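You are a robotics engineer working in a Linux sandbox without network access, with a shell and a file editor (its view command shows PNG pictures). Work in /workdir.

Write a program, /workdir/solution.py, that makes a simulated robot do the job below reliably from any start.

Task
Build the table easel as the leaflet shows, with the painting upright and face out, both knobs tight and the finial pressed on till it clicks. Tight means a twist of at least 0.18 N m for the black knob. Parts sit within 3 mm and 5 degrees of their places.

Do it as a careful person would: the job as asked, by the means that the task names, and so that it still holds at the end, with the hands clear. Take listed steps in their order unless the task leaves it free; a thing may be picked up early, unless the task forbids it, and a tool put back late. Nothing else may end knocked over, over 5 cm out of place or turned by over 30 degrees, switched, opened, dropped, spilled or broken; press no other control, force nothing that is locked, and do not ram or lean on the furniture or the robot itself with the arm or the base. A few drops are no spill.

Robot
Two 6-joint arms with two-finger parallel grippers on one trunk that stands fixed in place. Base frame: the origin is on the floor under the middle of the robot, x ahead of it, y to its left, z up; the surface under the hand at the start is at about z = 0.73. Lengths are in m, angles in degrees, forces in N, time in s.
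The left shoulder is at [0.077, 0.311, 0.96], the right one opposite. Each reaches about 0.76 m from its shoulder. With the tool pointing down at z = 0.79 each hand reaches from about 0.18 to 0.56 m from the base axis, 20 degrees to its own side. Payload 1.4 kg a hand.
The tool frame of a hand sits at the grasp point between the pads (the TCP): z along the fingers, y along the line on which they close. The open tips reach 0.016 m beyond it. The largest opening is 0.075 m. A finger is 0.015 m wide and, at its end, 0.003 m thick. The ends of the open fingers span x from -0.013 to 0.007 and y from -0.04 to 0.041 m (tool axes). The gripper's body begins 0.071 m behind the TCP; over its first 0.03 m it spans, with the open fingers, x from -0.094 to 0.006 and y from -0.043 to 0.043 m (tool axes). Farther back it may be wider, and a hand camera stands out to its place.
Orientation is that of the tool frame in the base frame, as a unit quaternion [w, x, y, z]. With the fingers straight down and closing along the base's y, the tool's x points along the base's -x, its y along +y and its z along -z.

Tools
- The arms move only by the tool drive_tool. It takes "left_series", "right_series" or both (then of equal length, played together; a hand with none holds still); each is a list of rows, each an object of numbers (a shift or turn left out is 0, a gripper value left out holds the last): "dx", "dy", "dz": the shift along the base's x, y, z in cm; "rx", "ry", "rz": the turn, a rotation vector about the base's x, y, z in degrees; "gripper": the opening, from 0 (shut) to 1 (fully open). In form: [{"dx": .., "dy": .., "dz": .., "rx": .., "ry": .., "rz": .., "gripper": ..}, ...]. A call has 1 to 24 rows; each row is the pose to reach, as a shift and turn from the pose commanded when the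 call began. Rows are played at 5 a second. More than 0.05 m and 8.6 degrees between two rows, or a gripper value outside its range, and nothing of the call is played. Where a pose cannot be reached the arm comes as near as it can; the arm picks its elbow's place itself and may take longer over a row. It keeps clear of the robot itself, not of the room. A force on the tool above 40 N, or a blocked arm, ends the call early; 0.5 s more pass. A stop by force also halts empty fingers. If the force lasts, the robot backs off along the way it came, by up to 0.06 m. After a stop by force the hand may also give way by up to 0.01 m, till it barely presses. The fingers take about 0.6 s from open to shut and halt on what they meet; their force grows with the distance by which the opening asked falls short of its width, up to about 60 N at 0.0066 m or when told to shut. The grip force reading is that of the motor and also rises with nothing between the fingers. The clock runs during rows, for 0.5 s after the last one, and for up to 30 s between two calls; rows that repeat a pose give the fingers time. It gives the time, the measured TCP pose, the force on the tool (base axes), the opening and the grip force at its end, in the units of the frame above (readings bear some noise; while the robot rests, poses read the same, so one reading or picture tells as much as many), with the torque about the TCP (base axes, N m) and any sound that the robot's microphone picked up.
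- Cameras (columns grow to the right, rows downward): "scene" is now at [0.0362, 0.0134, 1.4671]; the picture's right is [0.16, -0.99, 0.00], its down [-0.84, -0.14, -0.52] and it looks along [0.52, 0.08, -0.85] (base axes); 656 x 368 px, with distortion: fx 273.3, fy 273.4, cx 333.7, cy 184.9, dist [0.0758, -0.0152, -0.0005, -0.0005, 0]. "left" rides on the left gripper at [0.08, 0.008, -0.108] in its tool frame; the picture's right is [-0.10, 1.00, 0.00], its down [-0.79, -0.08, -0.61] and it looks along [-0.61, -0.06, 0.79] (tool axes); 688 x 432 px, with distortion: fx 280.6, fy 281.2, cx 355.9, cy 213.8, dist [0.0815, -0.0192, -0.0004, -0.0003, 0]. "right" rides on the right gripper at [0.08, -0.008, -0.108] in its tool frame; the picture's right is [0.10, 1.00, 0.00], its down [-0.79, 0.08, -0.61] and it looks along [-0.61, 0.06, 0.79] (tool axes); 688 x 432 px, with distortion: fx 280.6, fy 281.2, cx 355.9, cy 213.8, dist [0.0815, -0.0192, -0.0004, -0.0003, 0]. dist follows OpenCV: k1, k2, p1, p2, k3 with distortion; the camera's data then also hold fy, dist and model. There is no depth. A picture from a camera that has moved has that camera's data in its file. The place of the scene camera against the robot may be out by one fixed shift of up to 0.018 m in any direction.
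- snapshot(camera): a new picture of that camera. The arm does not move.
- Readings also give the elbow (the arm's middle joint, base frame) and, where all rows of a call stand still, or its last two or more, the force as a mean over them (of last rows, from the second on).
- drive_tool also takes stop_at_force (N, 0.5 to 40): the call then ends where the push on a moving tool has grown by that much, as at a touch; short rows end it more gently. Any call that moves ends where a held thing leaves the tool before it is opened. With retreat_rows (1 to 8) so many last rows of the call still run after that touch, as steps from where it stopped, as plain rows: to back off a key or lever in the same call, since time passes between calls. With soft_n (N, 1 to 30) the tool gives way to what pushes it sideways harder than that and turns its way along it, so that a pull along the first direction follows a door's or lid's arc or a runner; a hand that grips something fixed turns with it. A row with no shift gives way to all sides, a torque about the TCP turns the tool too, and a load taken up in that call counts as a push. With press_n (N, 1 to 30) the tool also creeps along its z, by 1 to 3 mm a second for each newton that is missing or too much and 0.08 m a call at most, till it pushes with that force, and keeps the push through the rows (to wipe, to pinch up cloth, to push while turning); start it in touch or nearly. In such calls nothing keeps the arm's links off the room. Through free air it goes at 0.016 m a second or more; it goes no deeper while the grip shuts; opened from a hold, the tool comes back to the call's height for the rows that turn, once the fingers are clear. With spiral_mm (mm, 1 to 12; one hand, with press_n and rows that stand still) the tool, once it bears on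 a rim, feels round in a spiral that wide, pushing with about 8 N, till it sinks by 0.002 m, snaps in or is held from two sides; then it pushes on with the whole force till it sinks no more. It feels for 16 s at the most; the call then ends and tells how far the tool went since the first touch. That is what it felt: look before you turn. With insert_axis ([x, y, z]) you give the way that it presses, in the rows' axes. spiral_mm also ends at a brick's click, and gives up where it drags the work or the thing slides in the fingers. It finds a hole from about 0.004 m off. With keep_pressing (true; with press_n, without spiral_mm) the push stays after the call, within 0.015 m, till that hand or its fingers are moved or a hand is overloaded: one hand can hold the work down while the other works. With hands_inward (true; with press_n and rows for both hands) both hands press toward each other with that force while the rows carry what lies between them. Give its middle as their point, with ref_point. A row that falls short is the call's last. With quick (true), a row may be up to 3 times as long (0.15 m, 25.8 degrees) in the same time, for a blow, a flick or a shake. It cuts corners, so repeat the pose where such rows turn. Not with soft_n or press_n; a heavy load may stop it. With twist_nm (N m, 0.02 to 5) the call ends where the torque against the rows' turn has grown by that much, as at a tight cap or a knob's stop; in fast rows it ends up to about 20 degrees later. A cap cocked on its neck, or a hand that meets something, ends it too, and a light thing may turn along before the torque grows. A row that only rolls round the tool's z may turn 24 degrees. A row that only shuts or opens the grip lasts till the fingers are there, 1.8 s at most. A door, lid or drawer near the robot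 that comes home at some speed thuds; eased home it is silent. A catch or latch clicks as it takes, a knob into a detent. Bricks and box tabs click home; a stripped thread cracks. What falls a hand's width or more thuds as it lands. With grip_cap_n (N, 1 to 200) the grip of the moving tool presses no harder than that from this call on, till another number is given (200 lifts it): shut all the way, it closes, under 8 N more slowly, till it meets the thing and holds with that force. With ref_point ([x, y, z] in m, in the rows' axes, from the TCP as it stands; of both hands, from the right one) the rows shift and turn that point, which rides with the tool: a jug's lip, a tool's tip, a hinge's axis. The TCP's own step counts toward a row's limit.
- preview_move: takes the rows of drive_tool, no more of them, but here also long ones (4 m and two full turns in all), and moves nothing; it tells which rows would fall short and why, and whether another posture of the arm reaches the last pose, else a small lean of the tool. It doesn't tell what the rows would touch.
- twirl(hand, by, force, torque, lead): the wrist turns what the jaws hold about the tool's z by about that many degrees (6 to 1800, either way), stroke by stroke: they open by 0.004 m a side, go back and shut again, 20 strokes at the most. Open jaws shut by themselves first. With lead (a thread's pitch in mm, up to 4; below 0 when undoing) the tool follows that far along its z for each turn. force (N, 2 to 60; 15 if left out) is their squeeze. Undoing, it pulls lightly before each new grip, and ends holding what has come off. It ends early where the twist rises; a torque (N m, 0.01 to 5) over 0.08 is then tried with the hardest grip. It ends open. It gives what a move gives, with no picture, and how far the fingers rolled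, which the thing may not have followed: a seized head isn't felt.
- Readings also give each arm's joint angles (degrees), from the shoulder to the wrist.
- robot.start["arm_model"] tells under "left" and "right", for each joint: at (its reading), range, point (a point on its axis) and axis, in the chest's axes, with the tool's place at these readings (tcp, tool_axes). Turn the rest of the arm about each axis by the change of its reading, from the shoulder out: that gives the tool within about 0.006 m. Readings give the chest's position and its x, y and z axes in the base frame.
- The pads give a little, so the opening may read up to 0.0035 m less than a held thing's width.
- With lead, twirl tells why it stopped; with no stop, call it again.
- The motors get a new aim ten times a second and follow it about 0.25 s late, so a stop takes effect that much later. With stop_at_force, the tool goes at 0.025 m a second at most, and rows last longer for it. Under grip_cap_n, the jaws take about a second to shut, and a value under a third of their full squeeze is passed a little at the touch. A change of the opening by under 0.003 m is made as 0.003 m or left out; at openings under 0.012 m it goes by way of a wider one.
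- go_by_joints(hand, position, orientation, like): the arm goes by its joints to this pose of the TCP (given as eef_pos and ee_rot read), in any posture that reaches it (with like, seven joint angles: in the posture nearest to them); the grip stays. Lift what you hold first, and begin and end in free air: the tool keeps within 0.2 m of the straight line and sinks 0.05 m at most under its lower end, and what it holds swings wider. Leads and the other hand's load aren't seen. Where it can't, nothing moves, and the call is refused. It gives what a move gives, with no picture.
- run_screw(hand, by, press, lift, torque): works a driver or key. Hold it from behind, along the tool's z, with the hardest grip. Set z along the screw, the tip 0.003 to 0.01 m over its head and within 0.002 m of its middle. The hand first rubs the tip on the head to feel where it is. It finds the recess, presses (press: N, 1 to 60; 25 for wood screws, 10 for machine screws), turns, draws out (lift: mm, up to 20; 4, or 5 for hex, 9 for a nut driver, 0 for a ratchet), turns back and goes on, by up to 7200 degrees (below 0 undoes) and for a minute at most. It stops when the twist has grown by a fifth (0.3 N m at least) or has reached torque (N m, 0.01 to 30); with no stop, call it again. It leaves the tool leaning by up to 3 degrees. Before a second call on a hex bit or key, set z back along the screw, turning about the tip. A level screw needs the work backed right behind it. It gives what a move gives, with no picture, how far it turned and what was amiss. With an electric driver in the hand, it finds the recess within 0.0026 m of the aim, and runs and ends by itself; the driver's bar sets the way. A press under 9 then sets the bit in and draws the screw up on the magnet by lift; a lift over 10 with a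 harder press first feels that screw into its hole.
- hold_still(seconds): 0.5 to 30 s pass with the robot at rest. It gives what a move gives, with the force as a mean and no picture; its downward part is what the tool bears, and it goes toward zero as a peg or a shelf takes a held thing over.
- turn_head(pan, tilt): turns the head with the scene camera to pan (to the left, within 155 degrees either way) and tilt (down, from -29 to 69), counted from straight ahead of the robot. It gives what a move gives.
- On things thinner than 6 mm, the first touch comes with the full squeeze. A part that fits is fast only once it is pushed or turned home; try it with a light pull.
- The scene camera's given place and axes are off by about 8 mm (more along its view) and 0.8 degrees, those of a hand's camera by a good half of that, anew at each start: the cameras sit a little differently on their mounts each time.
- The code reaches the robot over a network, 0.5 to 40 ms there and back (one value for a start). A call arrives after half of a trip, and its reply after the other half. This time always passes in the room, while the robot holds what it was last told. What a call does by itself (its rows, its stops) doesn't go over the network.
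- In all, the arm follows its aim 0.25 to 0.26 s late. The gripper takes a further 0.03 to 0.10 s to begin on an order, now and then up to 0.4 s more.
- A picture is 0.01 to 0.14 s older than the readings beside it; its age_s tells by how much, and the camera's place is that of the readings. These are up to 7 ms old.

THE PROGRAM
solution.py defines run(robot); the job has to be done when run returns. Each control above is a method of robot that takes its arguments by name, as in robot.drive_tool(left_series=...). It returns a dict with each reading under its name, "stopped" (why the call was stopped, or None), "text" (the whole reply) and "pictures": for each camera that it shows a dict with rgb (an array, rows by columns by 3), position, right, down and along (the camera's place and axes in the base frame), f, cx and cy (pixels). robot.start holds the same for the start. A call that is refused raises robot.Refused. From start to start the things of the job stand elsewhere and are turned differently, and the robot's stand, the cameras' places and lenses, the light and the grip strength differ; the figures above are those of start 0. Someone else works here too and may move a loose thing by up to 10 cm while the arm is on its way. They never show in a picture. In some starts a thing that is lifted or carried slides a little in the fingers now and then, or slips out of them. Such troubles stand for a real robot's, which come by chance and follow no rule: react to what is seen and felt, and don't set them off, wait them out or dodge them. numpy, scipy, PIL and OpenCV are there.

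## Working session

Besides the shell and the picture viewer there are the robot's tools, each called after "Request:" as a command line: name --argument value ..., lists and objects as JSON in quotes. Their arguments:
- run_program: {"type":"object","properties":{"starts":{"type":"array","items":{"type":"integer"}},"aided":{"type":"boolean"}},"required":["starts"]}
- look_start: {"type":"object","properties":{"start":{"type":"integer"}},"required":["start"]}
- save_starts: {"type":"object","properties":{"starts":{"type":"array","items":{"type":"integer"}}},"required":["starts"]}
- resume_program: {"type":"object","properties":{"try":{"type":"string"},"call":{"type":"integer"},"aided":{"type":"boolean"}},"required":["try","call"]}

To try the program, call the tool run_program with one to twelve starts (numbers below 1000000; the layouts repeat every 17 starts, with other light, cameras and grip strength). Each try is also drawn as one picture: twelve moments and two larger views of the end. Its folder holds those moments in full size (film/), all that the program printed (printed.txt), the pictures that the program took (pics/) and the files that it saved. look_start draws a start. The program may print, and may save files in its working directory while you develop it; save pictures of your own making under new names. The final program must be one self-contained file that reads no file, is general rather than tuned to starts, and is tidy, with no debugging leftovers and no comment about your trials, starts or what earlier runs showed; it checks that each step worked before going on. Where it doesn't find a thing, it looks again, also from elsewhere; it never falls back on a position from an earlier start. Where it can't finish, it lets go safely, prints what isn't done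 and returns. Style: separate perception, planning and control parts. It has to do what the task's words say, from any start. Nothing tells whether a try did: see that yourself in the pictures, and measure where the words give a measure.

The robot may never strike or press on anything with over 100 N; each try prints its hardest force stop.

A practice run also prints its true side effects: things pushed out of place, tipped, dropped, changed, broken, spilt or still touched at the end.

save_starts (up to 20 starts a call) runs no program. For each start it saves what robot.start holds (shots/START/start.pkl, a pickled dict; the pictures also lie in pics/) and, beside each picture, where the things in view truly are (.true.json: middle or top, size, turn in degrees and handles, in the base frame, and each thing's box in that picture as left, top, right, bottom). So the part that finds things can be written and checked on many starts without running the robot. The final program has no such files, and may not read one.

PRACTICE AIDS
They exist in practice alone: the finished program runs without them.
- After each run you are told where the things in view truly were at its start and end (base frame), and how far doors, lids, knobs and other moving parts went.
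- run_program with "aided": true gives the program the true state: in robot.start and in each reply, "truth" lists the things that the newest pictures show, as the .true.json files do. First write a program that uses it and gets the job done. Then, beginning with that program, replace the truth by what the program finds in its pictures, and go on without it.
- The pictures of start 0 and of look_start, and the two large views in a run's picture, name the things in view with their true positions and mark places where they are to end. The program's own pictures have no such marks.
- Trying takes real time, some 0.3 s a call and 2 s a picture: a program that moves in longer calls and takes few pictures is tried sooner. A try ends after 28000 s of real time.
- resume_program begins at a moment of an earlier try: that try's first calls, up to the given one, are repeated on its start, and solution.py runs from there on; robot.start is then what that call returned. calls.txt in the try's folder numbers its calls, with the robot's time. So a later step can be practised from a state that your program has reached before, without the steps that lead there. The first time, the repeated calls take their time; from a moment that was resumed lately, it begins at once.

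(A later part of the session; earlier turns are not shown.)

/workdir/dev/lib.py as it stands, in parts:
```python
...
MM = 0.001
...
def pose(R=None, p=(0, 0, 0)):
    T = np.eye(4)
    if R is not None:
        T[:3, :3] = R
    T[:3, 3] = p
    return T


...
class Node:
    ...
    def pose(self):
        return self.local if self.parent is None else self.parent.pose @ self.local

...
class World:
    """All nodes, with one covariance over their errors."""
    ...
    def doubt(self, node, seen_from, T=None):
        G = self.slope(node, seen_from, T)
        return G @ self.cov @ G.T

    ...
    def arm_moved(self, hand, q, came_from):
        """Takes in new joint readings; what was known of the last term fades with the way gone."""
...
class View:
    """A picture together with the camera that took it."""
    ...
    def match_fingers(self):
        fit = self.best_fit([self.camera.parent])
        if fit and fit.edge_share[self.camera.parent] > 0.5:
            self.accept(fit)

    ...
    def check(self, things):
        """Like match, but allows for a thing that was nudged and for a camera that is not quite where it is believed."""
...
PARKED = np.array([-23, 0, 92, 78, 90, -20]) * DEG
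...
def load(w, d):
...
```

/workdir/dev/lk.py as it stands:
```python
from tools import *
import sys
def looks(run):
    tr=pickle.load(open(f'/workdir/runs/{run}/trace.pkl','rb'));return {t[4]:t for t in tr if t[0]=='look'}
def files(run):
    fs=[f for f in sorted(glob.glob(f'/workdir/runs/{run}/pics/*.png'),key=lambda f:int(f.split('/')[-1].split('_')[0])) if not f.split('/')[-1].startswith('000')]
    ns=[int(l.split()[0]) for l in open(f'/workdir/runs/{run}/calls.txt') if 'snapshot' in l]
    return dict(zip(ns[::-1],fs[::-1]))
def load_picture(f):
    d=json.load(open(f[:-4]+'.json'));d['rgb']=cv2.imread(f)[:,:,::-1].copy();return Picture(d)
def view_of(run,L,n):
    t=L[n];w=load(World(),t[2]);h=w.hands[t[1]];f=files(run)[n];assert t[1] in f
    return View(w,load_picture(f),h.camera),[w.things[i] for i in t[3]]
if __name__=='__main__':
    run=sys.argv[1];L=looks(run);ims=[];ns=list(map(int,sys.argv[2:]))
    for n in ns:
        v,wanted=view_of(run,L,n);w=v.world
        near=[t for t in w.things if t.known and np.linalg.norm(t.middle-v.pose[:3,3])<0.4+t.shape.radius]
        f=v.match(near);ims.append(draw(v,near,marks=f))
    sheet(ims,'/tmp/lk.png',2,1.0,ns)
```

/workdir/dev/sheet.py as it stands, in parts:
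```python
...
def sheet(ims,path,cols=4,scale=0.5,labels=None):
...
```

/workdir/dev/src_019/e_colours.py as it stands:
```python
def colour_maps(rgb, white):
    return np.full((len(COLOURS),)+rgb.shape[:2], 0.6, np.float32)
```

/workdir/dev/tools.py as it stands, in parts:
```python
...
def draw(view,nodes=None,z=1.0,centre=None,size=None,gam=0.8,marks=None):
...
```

View /tmp/lk.png

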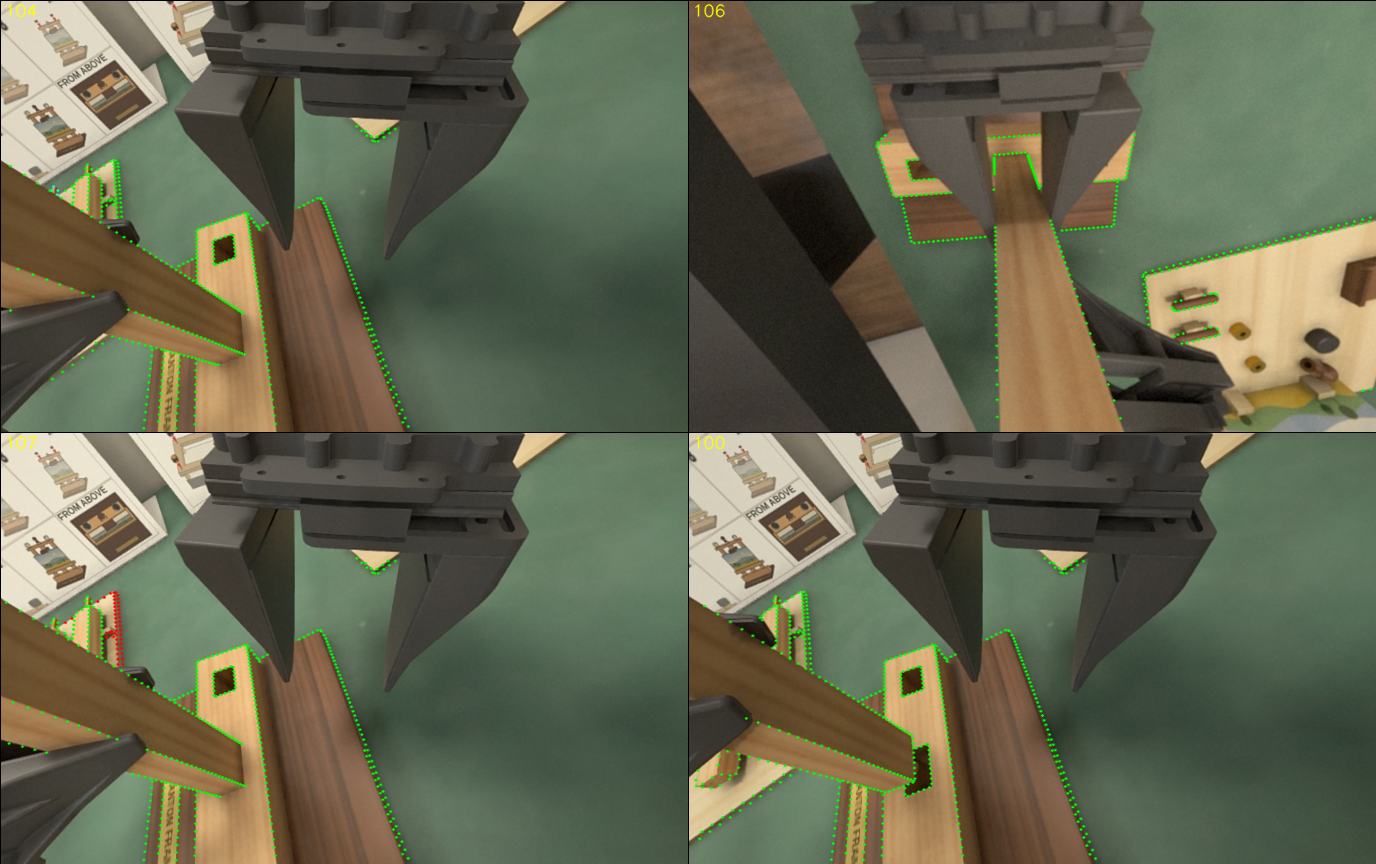

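```bash
cd /workdir/dev; cat src/g_finder.py; cat sv.py | head -40
```

```text
# ======================================================================
# Perception, part 5: finding parts in several pictures at once
# ======================================================================

WORK_AREA = np.array([[0.14, -0.8], [0.8, 0.76]])
FARTHEST_PART = 0.72


def in_work_area(points):
    return np.all((points[..., :2] > WORK_AREA[0]) & (points[..., :2] < (FARTHEST_PART, WORK_AREA[1, 1])), axis=-1)


@functools.cache
def probes_of(shape, most):
    """So many points along a shape's edges, and half as many on its skin."""
    run = shape.end - shape.start
    length = np.cumsum(np.linalg.norm(run, axis=1) * shape.trust)
    edge = np.searchsorted(length, (np.arange(most) + 0.5) / most * length[-1])
    point = shape.start[edge] + run[edge] * (np.arange(most) * 0.618 % 1)[:, None]
    edges = Samples(point=point, run=unit(run[edge]) * length[-1] / most, face_a=shape.face_a[edge], face_b=shape.face_b[edge])
    area = np.cumsum(shape.skin_area * (shape.skin_colour >= 0))
    spot = np.searchsorted(area, (np.arange(most // 2) + 0.5) / (most // 2) * area[-1])
    skin = Samples(point=shape.skin[spot], normal=shape.skin_normal[spot])
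    for samples in (edges, skin):
        samples.__dict__ = {key: values.T.astype(np.float32) for key, values in samples.__dict__.items()}
    edges.sharp, skin.colour = shape.sharp[edge], shape.skin_colour[spot]
    return edges, skin


class Shot:
    """A picture that is kept for searching, with its camera's pose against a thing that lies still."""

    def __init__(self, view, anchor):
        self.picture, self.anchor, self.local = view.picture, anchor, inverse(anchor.pose) @ view.pose
        self.from_afar = view.camera is view.world.head
        arms = [pair for node, pair in zip(*view.scene()) if isinstance(node, Hand)]
        self.unseen = grown(self.picture.silhouette(arms), 4) | grown(self.cover([(MOUNT, np.eye(4))]), 2)
        self.unseen[[0, -1]] = self.unseen[:, [0, -1]] = True
        self.open = ~self.unseen

    @property
    def pose(self):
        return self.anchor.pose @ self.local

    def cover(self, placed, colours=None):
        back = inverse(self.pose)
        return self.picture.silhouette([(shape, back @ T) for shape, T in placed], colours)

    def claim(self, things, sought):
        """Leaves open the pixels that show none of these things, or a flat one in another colour than the sought shape's."""
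        flat, others = ([(thing.shape, thing.pose) for thing in things if thing.kind.lies_flat == is_flat] for is_flat in (True, False))
        self.open = ~self.unseen & ~grown(self.cover(others) | self.cover(flat, [COLOURS[k] for k in sought.colours]), 1)

    def spots(self, shape, count, random):
        """Rays through open pixels of a shape's colours, mostly from patches that are not much larger than it."""
        colour = self.picture.colour_maps[shape.colours].max(0) / np.float32(255)
        size = round(4 * shape.radius * self.picture.focal[0] / (1.3 * (self.pose[2, 3] - TABLE_Z)))
        chance = np.cumsum((colour > 0.6) * self.open * (1.05 - cv2.blur(colour, (size, size))) ** 3, dtype=float)
        row, column = np.divmod(np.searchsorted(chance, random.random(count) * chance[-1]), self.picture.width)
        return self.picture.rays(np.c_[column, row]) @ self.pose[:3, :3].T

    def likeness(self, shape, poses, slack, most):
        """For each pose, how much of the shape is in view, and how well (0 to 1) it agrees with the picture."""
        picture, (edges, skin), T = self.picture, probes_of(shape, most), inverse(self.pose) @ poses
        middle = T[:, :3] @ np.r_[shape.middle, 1]
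        some = np.flatnonzero((middle[:, 2] > 0.05) & picture.inside(picture.project(middle), -30))
        R, t = T[some, :3, :3].astype(np.float32), T[some, :3, 3:].astype(np.float32)
        eye = -np.sum(R * t, 1)

        def placed(samples):
            point = R @ samples.point + t
            index = picture.index_of(picture.project(point.transpose(0, 2, 1)))
            return point, index, self.open.take(index)

        def facing(samples, normal):
            return eye @ normal - np.sum(samples.point * normal, 0)

        point, index, seen = placed(edges)
        a, b, run = facing(edges, edges.face_a) > 0, facing(edges, edges.face_b) > 0, R @ edges.run
        depth = np.maximum(point[:, 2], 0.02)
        du, dv = ((run[:, k] - point[:, k] * run[:, 2] / depth) / depth for k in (0, 1))
        length = np.hypot(du, dv) * (seen & ((a != b) | (a & edges.sharp))) * np.float32(picture.focal[0] / 4)
        layer = np.rint(np.arctan2(-du, dv) * np.float32(DIRECTIONS / math.pi)).astype(np.int32) % DIRECTIONS
        edge_share = np.sum(length * picture.evidence_at(index, layer, slack), 1) / (length.sum(1) + 0.5)
        _, index, seen = placed(skin)
        area = np.maximum(facing(skin, skin.normal), 0) * seen
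        colour_share = np.sum(area * picture.evidence_at(index, DIRECTIONS + skin.colour, slack // 2), 1) / (area.sum(1) + 0.1)
        amount, merit = np.zeros((2, len(poses)))
        amount[some], merit[some] = length.sum(1), 0.55 * edge_share + 0.45 * colour_share
        return amount, merit


class Ground:
    """The height of the table and of the flat things on it."""

    CELL = 1.5 * MM

    def __init__(self, things):
        self.heights = np.full(self.cells(WORK_AREA[1])[::-1] + 1, TABLE_Z, np.float32)
        pieces = [apply(thing.pose, solid.corners) for thing in things for solid in thing.shape.solids]
        for corners in sorted(pieces, key=lambda corners: corners[:, 2].max()):
            cv2.fillConvexPoly(self.heights, cv2.convexHull(self.cells(corners)), corners[:, 2].max())
        self.heights = cv2.erode(self.heights, np.ones((3, 3)))

    def cells(self, points):
        return np.rint((np.clip(points[..., :2], *WORK_AREA) - WORK_AREA[0]) / self.CELL).astype(np.int32)

    def gaps(self, shape, poses):
        """How far the shape is above the ground at each pose."""
        points = np.r_[shape.corners, probes_of(shape, 240)[0].point.T] @ poses[:, :3, :3].transpose(0, 2, 1) + poses[:, None, :3, 3]
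        cells = self.cells(points)
        return np.min(points[..., 2] - self.heights[cells[..., 1], cells[..., 0]], 1)


@dataclass(eq=False)
class Sighting:
    kind: Kind
    pose: np.ndarray
    merit: float
    close_views: int

    @property
    def middle(self):
        return apply(self.pose, self.kind.shape.middle)


class Search:
    """Breeds guesses at where a part lies. Each is a row: its heart, its heading, two tilts, and on which side it rests."""

    # Per round: the slack in pixels, the step in pixels, how many guesses breed, and how many points are probed.
    ROUNDS = ((4, 8, 50, 90), (4, 5, 40, 90), (4, 4, 24, 150), (2, 2.5, 16, 150), (2, 2, 12, 240),
              (0, 1.2, 8, 240), (0, 0.8, 5, 360), (0, 0.5, 4, 360))

    def __init__(self, kind, shots, ground, random):
        self.kind, self.shape, self.shots, self.ground, self.random = kind, kind.shape, shots, ground, random
        self.rests = np.array(kind.rests)
        self.heart = self.shape.heart
        self.heights = self.rests[:, 2] @ np.r_[self.heart, 1]
        self.extents = np.array([np.ptp(apply(rest, self.shape.corners), axis=0) / 2 for rest in kind.rests])
        self.pixel = min(1.25 * (shot.pose[2, 3] - TABLE_Z) / shot.picture.focal[0] for shot in shots)

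    def poses(self, guesses):
        turns = (Rotation.from_rotvec(guesses[:, 3:4] * Z) * Rotation.from_rotvec(guesses[:, 4:7] * (1, 1, 0))).as_matrix()
        T = self.rests[guesses[:, 6].astype(int)]
        T[:, :3, :3] = turns @ T[:, :3, :3]
        T[:, :3, 3] = guesses[:, :3] - T[:, :3, :3] @ self.heart
        return T

    def any_rest(self, count):
        return self.random.integers(len(self.rests), size=count) * (self.random.random(count) < 0.7)

    def first_guesses(self, shot, count):
        """Each puts some point of the part, resting in some way, onto a pixel of its colour."""
        rays = shot.spots(self.shape, count, self.random)
        guesses = np.zeros((count, 7))
        guesses[:, 3], guesses[:, 6] = self.random.uniform(0, 2 * math.pi, count), self.any_rest(count)
        guesses[:, 2] = TABLE_Z + self.heights[guesses[:, 6].astype(int)]
        guesses[:, 2] += self.random.choice((0, 6 * MM, 14 * MM), count) * (not self.kind.lies_flat)
        skin = self.shape.skin[self.shape.skin_colour >= 0]
        spot = transform_each(self.poses(guesses), self.random.choice(skin, count))
        hit = shot.pose[:3, 3] + rays * (spot[:, 2:] - shot.pose[2, 3]) / np.minimum(rays[:, 2:], -0.05)
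        guesses[:, :2] = hit[:, :2] - spot[:, :2]
        return guesses[in_work_area(guesses)]

    def guess_at(self, T):
        rest = np.argmax(self.rests[:, 2, :3] @ T[2, :3])
        return np.r_[apply(T, self.heart), heading(T @ inverse(self.rests[rest])), 0, 0, rest]

    def offspring(self, parents, step, count):
        random, children = self.random, parents[np.arange(count) % len(parents)]
        x, y, z = self.extents[children[:, 6].astype(int)].T
        change = step * random.standard_t(3, (count, 6)) * (random.random((count, 6)) < 0.6)
        change[:, :3] *= np.c_[np.maximum(x / y / 4, 1), np.maximum(y / x / 4, 1), np.full(count, 0.5)]
        change[:, 3:] = np.clip(change[:, 3:] / np.c_[np.hypot(x, y), np.hypot(y, z), np.hypot(x, z)], -0.6, 0.6)
        along = (change[:, 0] + 1j * change[:, 1]) * np.exp(1j * children[:, 3])
        change[:, 0], change[:, 1] = along.real, along.imag
        children[:, :6] += change * ((1, 1, 0, 1, 0, 0) if self.kind.lies_flat else 1)
        children[:, 4:6] = np.clip(children[:, 4:6], -0.7, 0.7) * (random.random((count, 1)) < 0.75)
        turned = np.flatnonzero(random.random(count) < 0.12)
        children[turned, 3] += random.choice((0, 1, 2, 2, 2, 3), len(turned)) * math.pi / 2
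        children[turned[::2], 6] = self.any_rest(len(turned[::2]))
        if not self.kind.lies_flat:
            dropped = np.flatnonzero(random.random(count) < 0.5)
            children[dropped, 2] -= self.ground.gaps(self.shape, self.poses(children[dropped]))
        return np.r_[parents, children[in_work_area(children)]]

    def judge(self, guesses, slack, most):
        """Each guess's score, and its amount and merit in each shot. Level parts that touch the ground are the likeliest."""
        poses = self.poses(guesses)
        amount, merit = np.transpose([shot.likeness(self.shape, poses, slack, most) for shot in self.shots], (1, 0, 2))
        oddness = 0.02 * np.minimum(np.hypot(guesses[:, 4], guesses[:, 5]) / (6 * DEG), 1) + 0.04 * (guesses[:, 6] > 0)
        if slack < 4 and not self.kind.lies_flat:
            oddness += np.interp(self.ground.gaps(self.shape, poses), (-8 * MM, 0, 8 * MM), (0.1, 0, 0.06))
        return np.sum(np.sqrt(amount) * (merit - oddness - 0.3 - 0.03 * slack), 0), amount, merit

    def rivals(self, guesses, score):
        """The best guesses at places that lie well apart."""
        return distinct(guesses[:, :3], score, 15 * MM + 0.25 * self.shape.radius, 4, len(score))

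    def run(self, hints=()):
        """The likeliest poses, best first."""
        count = 4000 if self.shape.radius < 40 * MM else 9000
        guesses = np.concatenate([self.first_guesses(shot, count // len(self.shots)) for shot in self.shots]
                                 + [self.offspring(self.guess_at(T)[None], 2 * self.pixel, 100) for T in hints])
        if not len(guesses):
            return []
        score = self.judge(guesses, 4, 48)[0]
        for slack, step, breeders, most in self.ROUNDS:
            apart = 1.5 * max(step, 2) * self.pixel
            ends = self.poses(guesses)[:, :3, 2 if self.kind.is_round else 0] * self.shape.radius / 2
            parents = guesses[distinct(np.c_[guesses[:, :3], ends, guesses[:, 6]], score, apart, breeders) + self.rivals(guesses, score)]
            guesses = self.offspring(parents, step * self.pixel, 900)
            score, amount, merit = self.judge(guesses, slack, most)
        close = (amount > 6) & (merit > 0.4) & ~np.array([[shot.from_afar] for shot in self.shots])
        merit = np.sum(amount * merit, 0) / (amount.sum(0) + 1)
        best = self.rivals(guesses, score)
        return [Sighting(self.kind, T, merit[k], close[:, k].sum()) for k, T in zip(best, self.poses(guesses[best]))]


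class Finder:
    """Gathers shots, and puts the things that it finds in them into the belief."""

    def __init__(self, world):
        self.world, self.shots, self.random = world, [], np.random.default_rng(0)

    def keep(self, view, found=()):
        """Keeps a view, in which some things were found as believed."""
        anchors = [thing for thing in found if found[thing] and thing.kind.lies_flat]
        self.shots.append(Shot(view, min(anchors, default=self.world.origin,
                                         key=lambda thing: np.trace(self.world.doubt(thing, self.world.lens)))))

    def sightings(self, kind):
        known, board = [thing for thing in self.world.things if thing.known], self.world.one("board")
        for shot in self.shots:
            shot.claim(known, kind.shape)
        seats = [board.pose @ seat for seat in SEATS.get(kind.name, ()) if board.known]
        return Search(kind, self.shots, Ground([thing for thing in known if thing.kind.lies_flat]), self.random).run(seats)

    def find_flat(self, thing):
        best = next(iter(self.sightings(thing.kind)), None)
        note("  find", thing.kind.name, best and (best.pose[:2, 3].round(3).tolist(), round(heading(best.pose) / DEG), round(float(best.merit), 2)))  # DEV
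        if best and best.merit > 0.45:
            self.world.put(thing, best.pose, on_a_level(best.pose, 20, 2, 0.3, 0.05))

    def find_easel(self, view):
        """Tries the base, with all that is built on it, wherever there seems to be a base."""
        base, best = self.world.one("base"), (0.0, None)
        easel = [thing for thing in self.world.things if thing.root is base and thing.shape.radius > 60 * MM]
        for sighting, quarters in itertools.product(self.sightings(base.kind), range(4)):
            T = sighting.pose @ turn_z(quarters * 90 * DEG)
            self.world.put(base, T, on_a_level(T, 8, 4, 0.3, 0.05))
            fit = view.best_fit(easel)
            if fit and fit.holds(base):
                best = max(best, (fit.worth, fit.values[self.world.nodes.index(base)]), key=lambda pair: pair[0])
        self.world.forget(base)
        note("  find easel", best[1] is not None and (best[1][:2, 3].round(3).tolist(), round(heading(best[1]) / DEG), round(float(best[0]), 2)))  # DEV
        if best[1] is not None:
            T = shift(*best[1][:2, 3], TABLE_Z) @ turn_z(heading(best[1]))
            self.world.put(base, T, on_a_level(T, 20, 2, 0.3, 0.05))

    def find_boards(self):
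        """Finds the tray and the board, which face the robot. They look alike, but the tray bears beech parts."""
        boards, shot = [self.world.one("tray"), self.world.one("board")], self.shots[-1]
        for thing in boards[::-1]:
            self.find_flat(thing)
        poses = [thing.pose @ turn_z(-90 * DEG * round(heading(thing.pose) / (90 * DEG) + 1)) for thing in boards if thing.known]
        poses.sort(key=lambda T: -shot.picture.colour_maps[COLOURS.index("beech")][shot.cover([(boards[0].shape, T)])].mean())
        for k, thing in enumerate(boards):
            self.world.forget(thing)
            if len(poses) == 2:
                self.world.put(thing, poses[k], on_a_level(poses[k], 20, 2, 0.3, 0.05))

    def find_flat_things(self, view):
        """Starts afresh with a view from afar, and finds in it the base and the boards if they are missing."""
        base, lost = self.world.one("base"), [thing for thing in self.world.things if thing.kind.lies_flat and not thing.known]
        view.match([thing for thing in self.world.things if thing.known and thing.shape.radius > 60 * MM])
        self.shots = [Shot(view, self.world.origin)]
        if base in lost:
            self.find_easel(view)
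        if set(lost) - {base}:
            self.find_boards()
        new = [thing for thing in lost if thing.known]
        if new:
            view.accept(view.settle(new, np.zeros(len(self.world.cov)), (3, 2, 1.5, 1)))
        self.shots = []
        self.keep(view, view.match([thing for thing in self.world.things if thing.known and thing.kind.lies_flat]))

    def accept(self, thing, T):
        anchor = min((shot.anchor for shot in self.shots), key=lambda node: np.linalg.norm(node.pose[:3, 3] - T[:3, 3]))
        tilt = min(4, 0.07 / thing.shape.radius)
        self.world.put(thing, T, on_a_level(T, 1.2, 1.5 * tilt, 1.0, tilt), None, anchor)

    def has_room(self, sighting):
        """Whether a sighted part would lie clear of the parts that are known."""
        parts = Space([(thing.shape, thing.pose) for thing in self.world.things if thing.known and not thing.kind.lies_flat])
        return parts.clearance(place_balls(sighting.pose, sighting.kind.balls), table=False) > -5 * MM

    def find_parts(self, least):
        """Finds the missing parts that the shots show with some merit, the clearest first. Gives places where the others may be."""
        while True:
            missing = [thing for thing in self.world.things if not (thing.known or thing.place or thing.kind.lies_flat)]
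            sightings = [sighting for kind in dict.fromkeys(thing.kind for thing in missing)
                         for sighting in self.sightings(kind) if self.has_room(sighting)]
            sightings.sort(key=lambda sighting: -sighting.merit - 0.08 * math.log(sighting.kind.shape.radius))
            note("  find", *["%s %d,%d %.2f/%d;" % (s.kind.name, *s.middle[:2] * 1e3, s.merit, s.close_views) for s in sightings if s.merit > 0.5])  # DEV
            clear = [sighting for sighting in sightings if sighting.merit > least and sighting.close_views >= 2]
            if not clear:
                return [max((s for s in sightings if s.kind is kind), key=lambda s: s.merit).middle
                        for kind in dict.fromkeys(s.kind for s in sightings if s.merit > 0.45)]
            for sighting in clear:
                thing = next((thing for thing in missing if thing.kind is sighting.kind and not thing.known), None)
                if thing and sighting.merit > clear[0].merit - 0.09 and self.has_room(sighting):
                    self.accept(thing, sighting.pose)


# ======================================================================
# Perception, part 6: what else stands about
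# ======================================================================

class Clutter:
    """Whatever is no part of the job, as columns that stand on a grid."""

    CELL, LOW, TALL, GIVE = 0.008, 0.15, 0.55, 0.006
    XS, YS, ZS = np.arange(0.0, 0.95, CELL), np.arange(-0.9, 0.9, CELL), np.arange(CELL / 2, TALL + 0.05, CELL)

    def __init__(self, heights):
        self.heights = heights
        self.distance = (distance_transform_edt(self.ZS > heights[..., None]) * self.CELL + self.GIVE - self.CELL / 2).astype(np.float32)

    def gaps(self, x, y, z):
        cells = [np.clip((value - axis[0]) / self.CELL + 0.5, 0, len(axis) - 1).astype(np.int32)
                 for value, axis in ((x, self.XS), (y, self.YS), (z - TABLE_Z, self.ZS))]
        return self.distance[tuple(cells)]

    def raised(self):
        """The same, with room for low things anywhere."""
        return Clutter(np.maximum(self.heights, self.LOW))

    @classmethod
    def limits(cls, right_edge=-0.62):
        """What stands on the table within reach is low; the leaflets and walls beyond may be tall."""
        return np.where((cls.XS[:, None] < 0.68) & (cls.YS < 0.62) & (cls.YS > right_edge), cls.LOW, cls.TALL)

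    @classmethod
    def seen_in(cls, shots, things):
        """Cuts away all that any shot sees through, to a table top or a board."""
        cells = np.stack(np.meshgrid(cls.XS, cls.YS, cls.ZS[::2] + TABLE_Z, indexing="ij"), -1).astype(np.float32)
        cut, strange = np.zeros((2,) + cells.shape[:3], bool)
        placed = [(thing.shape, thing.pose) for thing in things if thing.known]
        for shot in shots:
            picture, boards = shot.picture, shot.cover(placed, ["birch"])
            colour = dict(zip(COLOURS, picture.colour_maps > 150))
            bare = ~grown(~(colour["green top"] | colour["blue top"] | colour["birch"] & boards), 1) & ~shot.unseen
            back = inverse(shot.pose).astype(np.float32)
            points = cells @ back[:3, :3].T + back[:3, 3]
            index = picture.index_of(picture.project(points))
            cut |= bare.take(index) & (points[..., 2] > 0.02)
            strange |= ~(grown(bare | shot.cover(placed), 3) | shot.unseen).take(index) & (points[..., 2] > 0.02)
        limits = cls.limits(cls.YS[np.argmax(cut[:, :, 0].sum(0) > 8)] - 2 * cls.CELL)
        strange[limits > cls.LOW] = True
        heights = np.minimum(np.cumprod(strange & ~cut, 2).sum(2) * 2 * cls.CELL, limits)
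        feet = np.concatenate([cells[:, :, 0], np.full(heights.shape + (1,), 6 * MM)], -1)
        heights[Space(placed).clearance(feet[..., None, :], table=False) < 0] = 0
        return cls(cv2.morphologyEx(heights, cv2.MORPH_OPEN, np.ones((3, 3))))
"""sv.py RUN...: the surveyed belief against the truth; draws the clutter to /tmp/cl.png"""
from lk import *
def compare(w,s):
    T=truth_things(s%17);o=[];b=next(t for t in T if t['name']=='easel base');off=w.one('base').middle-b['centre']
    for t in w.things:
        if t.kind.lies_flat: continue
        c=[x for x in T if NAMES.get(x['name'])==t.kind.name]
        if not t.known: o.append(t.kind.name+' MISSING');continue
        if not c: o.append(t.kind.name+' ?');continue
        x=min(c,key=lambda x:np.linalg.norm(t.middle-x['centre']));d=(t.middle-x['centre']-off*(1,1,0))*1e3
        o.append('%s%s %.0f,%.0f,%.0f t%.0f/%d'%('!!' if np.linalg.norm(d)>6 else '',t.kind.name,*d,angle_between(t.pose[:3,2],Z)/DEG,x['tilt']))
    print('  ',(off*1e3).round(),'; '.join(o))
def clutter_picture(w):
    h=w.clutter.heights;im=cv2.applyColorMap(np.clip(h/0.3*255,0,255).astype(np.uint8),cv2.COLORMAP_JET)[::-1,::-1];im=cv2.resize(im,None,fx=3,fy=3,interpolation=cv2.INTER_NEAREST)
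    for t in w.things:
        if t.known:
            c=apply(t.pose,t.shape.corners);p=np.c_[(0.9-c[:,1])/0.008*3,(0.95-c[:,0])/0.008*3]
            cv2.polylines(im,[cv2.convexHull(p.astype(np.int32))],True,(255,255,255),1)
    return im
if __name__=='__main__':
    ims=[]
    for run in sys.argv[1:]:
        d=pickle.load(open(sorted(glob.glob(f'/workdir/runs/{run}/cp*.pkl'))[0],'rb'));w=load(World(),d['world']);print(run);compare(w,int(run.split('start')[1]));ims.append(clutter_picture(w))
    sheet(ims,'/tmp/cl.png',2,1.0,sys.argv[1:])
```

```bash
cd /workdir/runs; grep "find\|SETB" 031_start37/log.txt | head -14 | cut -c1-250; echo; grep "find\|SETB" 031_start42/log.txt | head -14 | cut -c1-200; ls 031_start37 031_start42
```

```text
   5.2   find easel ([0.391, 0.163], 179, 4.15)
   5.2   find board ([0.552, -0.088], 87, 0.78)
   5.2   find tray ([0.55, 0.452], 95, 0.58)
  47.0   find upright 549,309 0.69/8; upright 544,363 0.67/8; mast 525,307 0.61/8; mast 546,361 0.60/8; painting 533,-197 0.62/6; upright 502,306 0.58/8; rail 507,309 0.61/8; rail 545,310 0.60/8; rail 548,363 0.59/8; upright 595,314 0.56/8; mast 489,
  47.0   find mast 543,415 0.63/6; painting 533,-197 0.62/6; rail 615,636 0.58/6; ledge 629,636 0.56/6; mast 637,632 0.53/6; rail 567,418 0.56/6; rail 574,518 0.55/6; rail 651,630 0.52/6; ledge 613,530 0.50/6; peg 444,5 0.57/8; peg 620,-31 0.55/7; ho
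  47.0   find painting 534,-198 0.62/6; rail 615,636 0.58/6; ledge 623,635 0.56/6; rail 582,519 0.54/6; peg 443,6 0.57/8; peg 621,-31 0.55/7; peg 441,-43 0.53/6; knob 589,23 0.56/7; knob 449,758 0.52/1; collar 498,-85 0.51/6;
 100.2   find painting 533,-196 0.55/7; painting 493,-194 0.52/7; rail 615,646 0.53/6; rail 563,533 0.52/7; collar 171,740 0.66/1; collar 185,728 0.63/1; peg 620,-31 0.57/9; holder 640,-33 0.51/8; collar 205,718 0.56/1; knob 454,727 0.52/2;
 100.2   find painting 533,-196 0.55/7; painting 492,-194 0.52/7; rail 614,646 0.53/6; rail 563,533 0.51/7; collar 183,731 0.66/1; collar 164,744 0.65/1; knob 450,717 0.50/2;
 133.7   find painting 533,-196 0.55/7; painting 492,-195 0.52/7; rail 603,646 0.53/9; rail 561,527 0.51/8;
 162.1   find painting 533,-198 0.56/8; painting 493,-196 0.52/7; rail 613,645 0.52/9; peg 634,-32 0.51/8; peg 445,6 0.51/7; knob 590,23 0.52/8;
 162.1   find rail 611,645 0.52/9; rail 563,527 0.51/9; peg 635,-33 0.54/8; peg 445,6 0.51/8; peg 660,-36 0.51/7; knob 605,-111 0.53/6; knob 590,24 0.52/8;
 162.1   find rail 613,646 0.52/9; rail 562,527 0.51/9; peg 634,-33 0.54/8; peg 660,-37 0.51/7; knob 605,-111 0.54/6; peg 444,6 0.50/7; knob 590,24 0.52/8;
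 196.1   find rail 612,645 0.52/9; rail 579,526 0.51/11; peg 634,-33 0.55/9; peg 661,-36 0.53/8; knob 606,-111 0.56/7; peg 444,6 0.51/8; knob 591,23 0.52/9; collar 500,-85 0.51/7;
 196.1 SETBACK the peg was not found

   5.8   find easel ([0.466, 0.072], -86, 3.71)
   5.8   find board ([0.539, -0.218], 87, 0.74)
   5.8   find tray ([0.572, 0.36], 86, 0.6)
  63.7   find rail 608,527 0.71/6; upright 625,516 0.68/6; mast 599,535 0.66/6; rail 599,572 0.68/6; ledge 602,530 0.67/6; painting 524,-303 0.66/7; upright 592,553 0.65/5; upright 560,290 0.63/5; led
  63.7   find upright 555,235 0.61/5; upright 564,344 0.60/5; knob 470,-255 0.75/5; mast 555,235 0.53/5; peg 430,-149 0.65/6; mast 562,331 0.51/5; peg 433,-99 0.63/6; ledge 556,359 0.51/5; finial 404,
  63.7   find upright 556,235 0.61/5; upright 564,343 0.60/5; mast 566,344 0.59/5; mast 537,238 0.53/5; peg 430,-148 0.65/6; peg 433,-99 0.64/6; ledge 559,359 0.51/5; finial 404,-322 0.61/5; collar 40
  63.7   find upright 555,235 0.61/5; upright 564,343 0.60/5; mast 566,344 0.59/5; mast 550,236 0.53/5; finial 404,-323 0.61/5;
 111.4   find mast 565,345 0.69/8; upright 564,345 0.64/8; upright 555,236 0.64/8; upright 579,344 0.57/7; mast 602,342 0.53/7; mast 556,238 0.53/7; upright 603,232 0.51/8; finial 404,-322 0.61/5;
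 111.4   find
 145.4   find
 145.4   find
 145.4   find
 145.4   find
 145.4 SETBACK the ledge was not found
031_start37:
calls.txt
cp0177.pkl
film
film.png
log.txt
pics
printed.txt
solution.py
trace.pkl

031_start42:
calls.txt
cp0298.pkl
film
film.png
log.txt
pics
printed.txt
solution.py
trace.pkl
```

```bash
cd /workdir/dev; cat sv2.py; cat src/e_colours.py; grep -n "def sheet" -A12 tools.py; python - <<'EOF'
from lk import *
ims=[]
for r,ks in (('031_start37',(2,7)),('031_start42',(2,3))):
    f=files(r);ns=sorted(f)
    ims+=[cv2.imread(f[ns[k]]) for k in ks]
sheet(ims,'/tmp/lk.png',2,1.0,list('abcd'))
EOF
```

```text
"""sv2.py RUN...: replays the survey's pictures through the finder"""
from sv import *
def replay(run):
    L=looks(run);fs=files(run);w=World();ns=sorted(L);st=pickle.load(open(f'/workdir/shots/{int(run.split("start")[1])%17}/start.pkl','rb'))
    d=L[ns[0]][2]
    for k,h in w.hands.items():
        w.arm_moved(h,PARKED.copy(),np.zeros(6));h.lens=Lens.__new__(Lens);h.lens.__dict__.update(d['hands'][k][4])
    P=load_picture(next(f for n,f in sorted(fs.items()) if 'scene' in f));w.put(w.head,P.stated_pose,spread((10,10,13),0.6));F=Finder(w);F.find_flat_things(View(w,P,w.head))
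    last=int(sorted(glob.glob(f'/workdir/runs/{run}/cp*.pkl'))[0][-8:-4])
    for n in ns:
        if n>last: break
        for k,h in w.hands.items():
            q,cf,h.opening,_,_=L[n][2]['hands'][k];w.arm_moved(h,q,cf)
        h=w.hands[L[n][1]];v=View(w,load_picture(fs[n]),h.camera)
        if w.doubt(h.camera,h)[1,1]>(0.4*MM)**2: v.match_fingers()
        F.keep(v,v.check([t for t in w.things if t.known and np.linalg.norm(t.middle-v.pose[:3,3])<0.4+t.shape.radius]))
    return w,F
if __name__=='__main__':
    ims=[]
    for run in sys.argv[1:]:
        w,F=replay(run);t0=time.time();print(F.find_parts(0.62),'%.0f s'%(time.time()-t0));compare(w,int(run.split('start')[1]))
        w.clutter=Clutter.seen_in(F.shots[:1],w.things[:0]+[t for t in w.things if t.kind.lies_flat]).raised();ims.append(clutter_picture(w))
        w.clutter=Clutter.seen_in(F.shots,w.things);ims.append(clutter_picture(w))
    sheet(ims,'/tmp/cl.png',2,1.0)
# ======================================================================
# Perception, part 2: colours
# ======================================================================

# Per colour, in the logarithms of (brightness, red / green, green / blue): the mean, and the lower triangle of its spread.
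PALETTE = {
    "beech": ((4.77, 0.30, 0.45), (0.38, -0.05, 0.04, -0.065, 0.026, 0.035)),
    "birch": ((5.15, 0.14, 0.30), (0.28, -0.025, 0.028, -0.03, 0.014, 0.027)),
    "walnut": ((4.15, 0.37, 0.39), (0.31, -0.022, 0.05, -0.07, 0.043, 0.055)),
    "brass": ((4.45, 0.28, 1.05), (0.42, -0.03, 0.1, -0.14, 0.07, 0.17)),
    "black": ((3.85, 0.08, 0.15), (0.33, -0.03, 0.055, -0.06, 0.075, 0.066)),
    "canvas": ((4.95, 0.08, 0.18), (0.33, -0.017, 0.03, -0.042, 0.024, 0.035)),
    "sky": ((5.06, -0.08, 0.01), (0.25, 0.023, 0.045, 0.0, 0.04, 0.025)),
    "field": ((4.56, 0.09, 0.79), (0.25, 0.04, 0.2, 0.0, 0.23, 0.1)),
    "green top": ((4.45, -0.23, 0.21), (0.35, 0.0, 0.04, 0.0, 0.0, 0.04)),
    "blue top": ((4.8, -0.115, -0.07), (0.3, 0.0, 0.035, 0.0, 0.02, 0.03))}
TABLE_SHADE = np.array([4.6, -0.235, 0.215])


def shades(rgb):
    """A picture in the palette's terms, balanced so that the green table looks as it usually does."""
    red, green, blue = np.log(cv2.GaussianBlur(rgb.astype(np.float32), (0, 0), 0.8) + 8).transpose(2, 0, 1)
    shade = np.array([(red + green + blue) / 3, red - green, green - blue])
    table = shade[:, (shade[0] > 3.6) & (shade[1] < -0.11) & (shade[2] > 0.05) & (shade[2] < 0.4)]
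    if table.shape[1] > 2500:
        shade -= ((np.median(table, 1) - TABLE_SHADE) * (0.6, 1, 1)).astype(np.float32)[:, None, None]
    return shade


def colour_maps(rgb):
    """For each colour, how well (0 to 255) each pixel may be of it."""
    shade, likely = shades(rgb).reshape(3, -1), []
    for mean, triangle in (PALETTE[colour] for colour in COLOURS):
        root = np.zeros((3, 3), np.float32)
        root[np.tril_indices(3)] = triangle
        off = np.linalg.inv(root) @ (shade - np.float32(mean)[:, None])
        likely.append(1 / np.square(np.square(1 + np.einsum("in,in->n", off, off) / 5)))
    likely = np.array(likely).reshape(-1, *rgb.shape[:2])
    return np.minimum(330 * likely / (likely + 0.3 * likely.max(0) + 0.008), 255).astype(np.uint8)
```

View /tmp/lk.png

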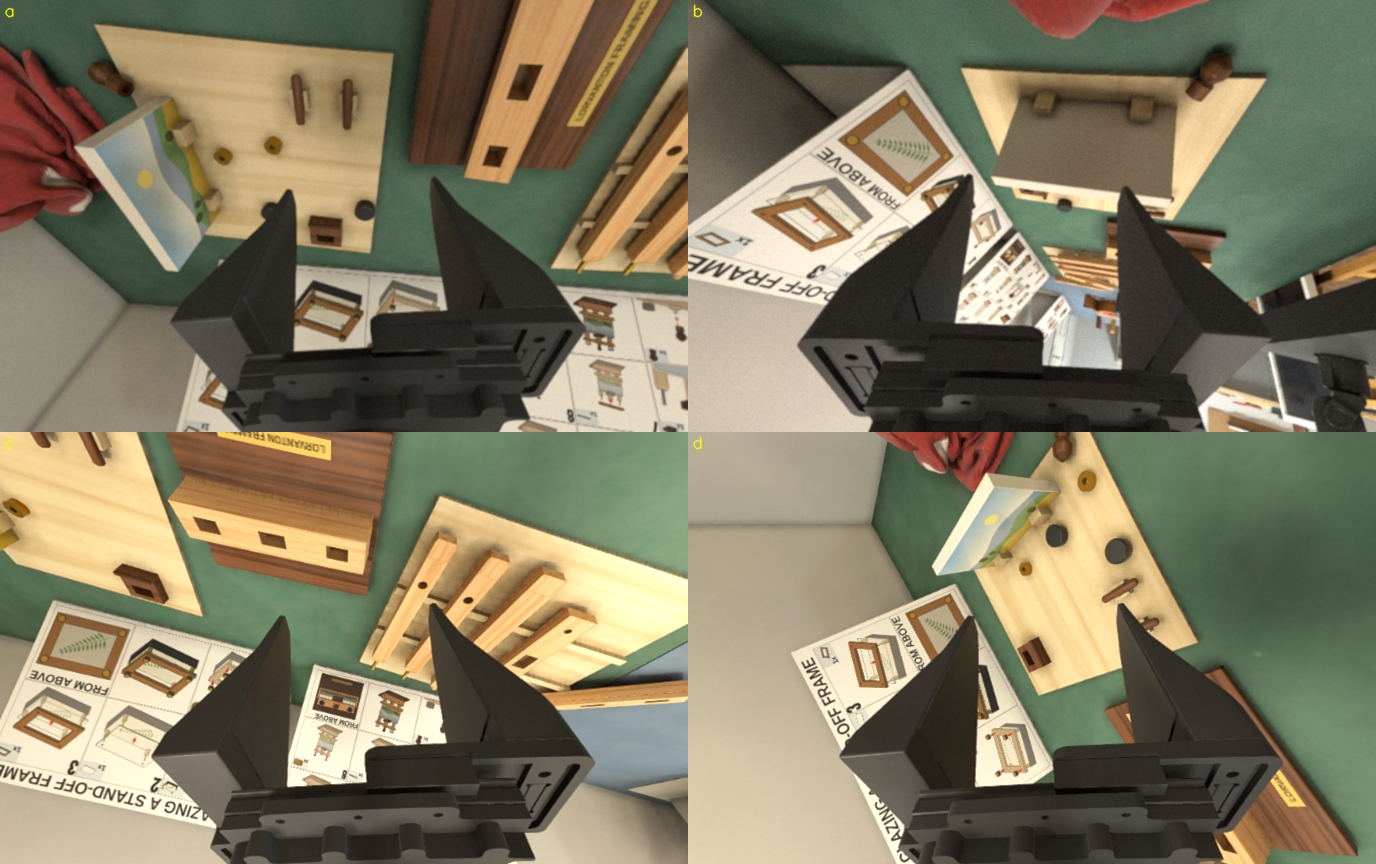

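```bash
cd /workdir/dev; grep "look\|TRUE" ../runs/031_start37/log.txt | head -24 | cut -c1-120; python - <<'EOF'
from lk import *
run='031_start37';L=looks(run);ims=[];ns=sorted(L)[:6]
for n in ns:
    v,wanted=view_of(run,L,n);w=v.world
    near=[t for t in w.things if t.known]
    if w.doubt(v.camera,v.camera.parent)[1,1]>(0.4*MM)**2: v.match_fingers()
    f=v.check(near);ims.append(draw(v,near,marks=f));print(n,{t.kind.name:round(float(m),2) for t,m in f.items()},[(t.pose[:3,3]*1e3).round() for t in near])
sheet(ims,'/tmp/lk.png',2,1.0,ns)
EOF
```

```text
   2.5   TRUE #1 [0.412, 0.157] 179.0
   8.9   look left #6 2 bad: ['tray'] []
  12.8   look left #8 3 bad: ['tray'] []
  16.5   look left #10 2 bad: ['tray'] []
  20.8   look left #12 2 bad: ['board'] []
  25.1   look left #14 2 bad: ['tray'] []
  30.9   look right #17 2 bad: [] []
  33.8   look right #19 1 bad: ['board'] []
  37.9   look right #21 3 bad: ['tray'] []
  40.6   look right #23 1 bad: ['board'] []
  76.1   look left #27 1 bad: [] []
  84.5   look left #30 1 bad: ['tray'] []
  95.0   look right #33 2 bad: [] []
 121.1   look left #36 1 bad: [] []
 125.7   look left #38 4 bad: [] []
 130.4   look left #40 3 bad: [] []
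 145.1   look left #43 6 bad: ['tray'] []
 153.1   look right #46 0 bad: [] []
 159.5   look right #49 1 bad: [] []
 192.0   look right #52 3 bad: [] []
 208.9   look left #56 6 bad: ['tray'] []
 212.9   look left #58 5 bad: [] []
 217.8   look left #60 4 bad: [] []
 220.8   look left #62 6 bad: ['tray'] []
6 {'base': 0.82, 'tray': 0.55, 'board': 0.6} [array([390., 157., 730.]), array([542., 439., 730.]), array([555., -97., 730.])]
8 {'base': 0.63, 'board': 0.62, 'tray': 0.0} [array([406., 158., 730.]), array([576., 442., 730.]), array([ 574., -101.,  730.])]
10 {'tray': 0.0, 'base': 0.82, 'board': 0.66} [array([407., 158., 730.]), array([577., 442., 730.]), array([ 575., -101.,  730.])]
12 {'base': 0.73, 'board': 0.67, 'tray': 0.0} [array([426., 159., 730.]), array([577., 442., 730.]), array([563., -96., 730.])]
14 {'base': 0.87, 'tray': 0.0, 'board': 0.0} [array([410., 159., 730.]), array([579., 442., 730.]), array([ 578., -100.,  730.])]
17 {'board': 0.55, 'base': 0.8} [array([414., 158., 730.]), array([583., 441., 730.]), array([ 581., -102.,  730.])]
```

View /tmp/lk.png

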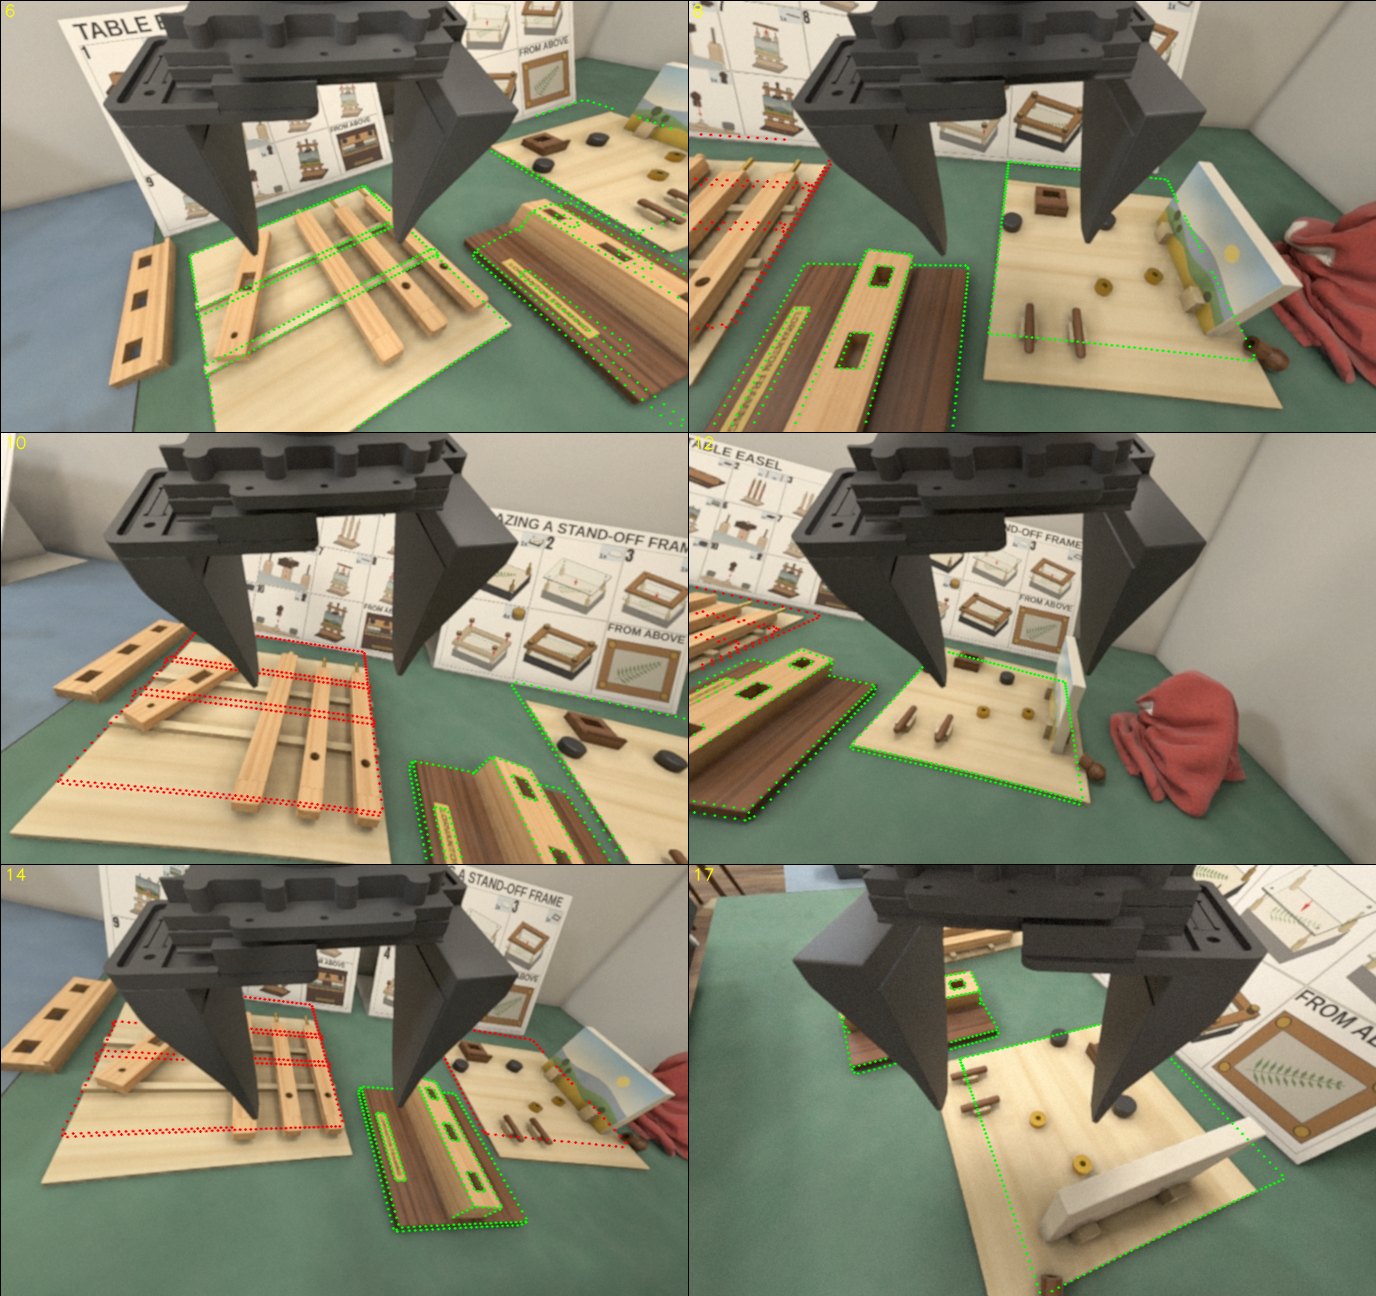

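```bash
cd /workdir/dev; head -8 ../runs/031_start37/calls.txt | cut -c1-150; python - <<'EOF'
from sv2 import *
run='031_start37';L=looks(run);fs=files(run);n=sorted(L)[0];w=load(World(),L[n][2])
for k,h in w.hands.items(): w.arm_moved(h,PARKED.copy(),np.zeros(6))
P=load_picture(next(f for n,f in sorted(fs.items()) if 'scene' in f));v=View(w,P,w.head)
im=draw(v,[t for t in w.things if t.known]);print(im.shape)
cv2.imwrite('/tmp/lk.png',cv2.resize(im[100:330,100:500],None,fx=3,fy=3,interpolation=cv2.INTER_CUBIC))
print([(t.pose[:3,3]*1e3).round() for t in w.things if t.known])
EOF
```

```text
1 2.5 s drive_tool
2 4.2 s drive_tool
3 5.2 s turn_head
4 5.2 s snapshot
5 8.9 s drive_tool
6 8.9 s snapshot
7 12.8 s drive_tool
8 12.8 s snapshot
(368, 656, 3)
[array([389., 161., 730.]), array([555., 447., 730.]), array([555., -91., 730.])]
```

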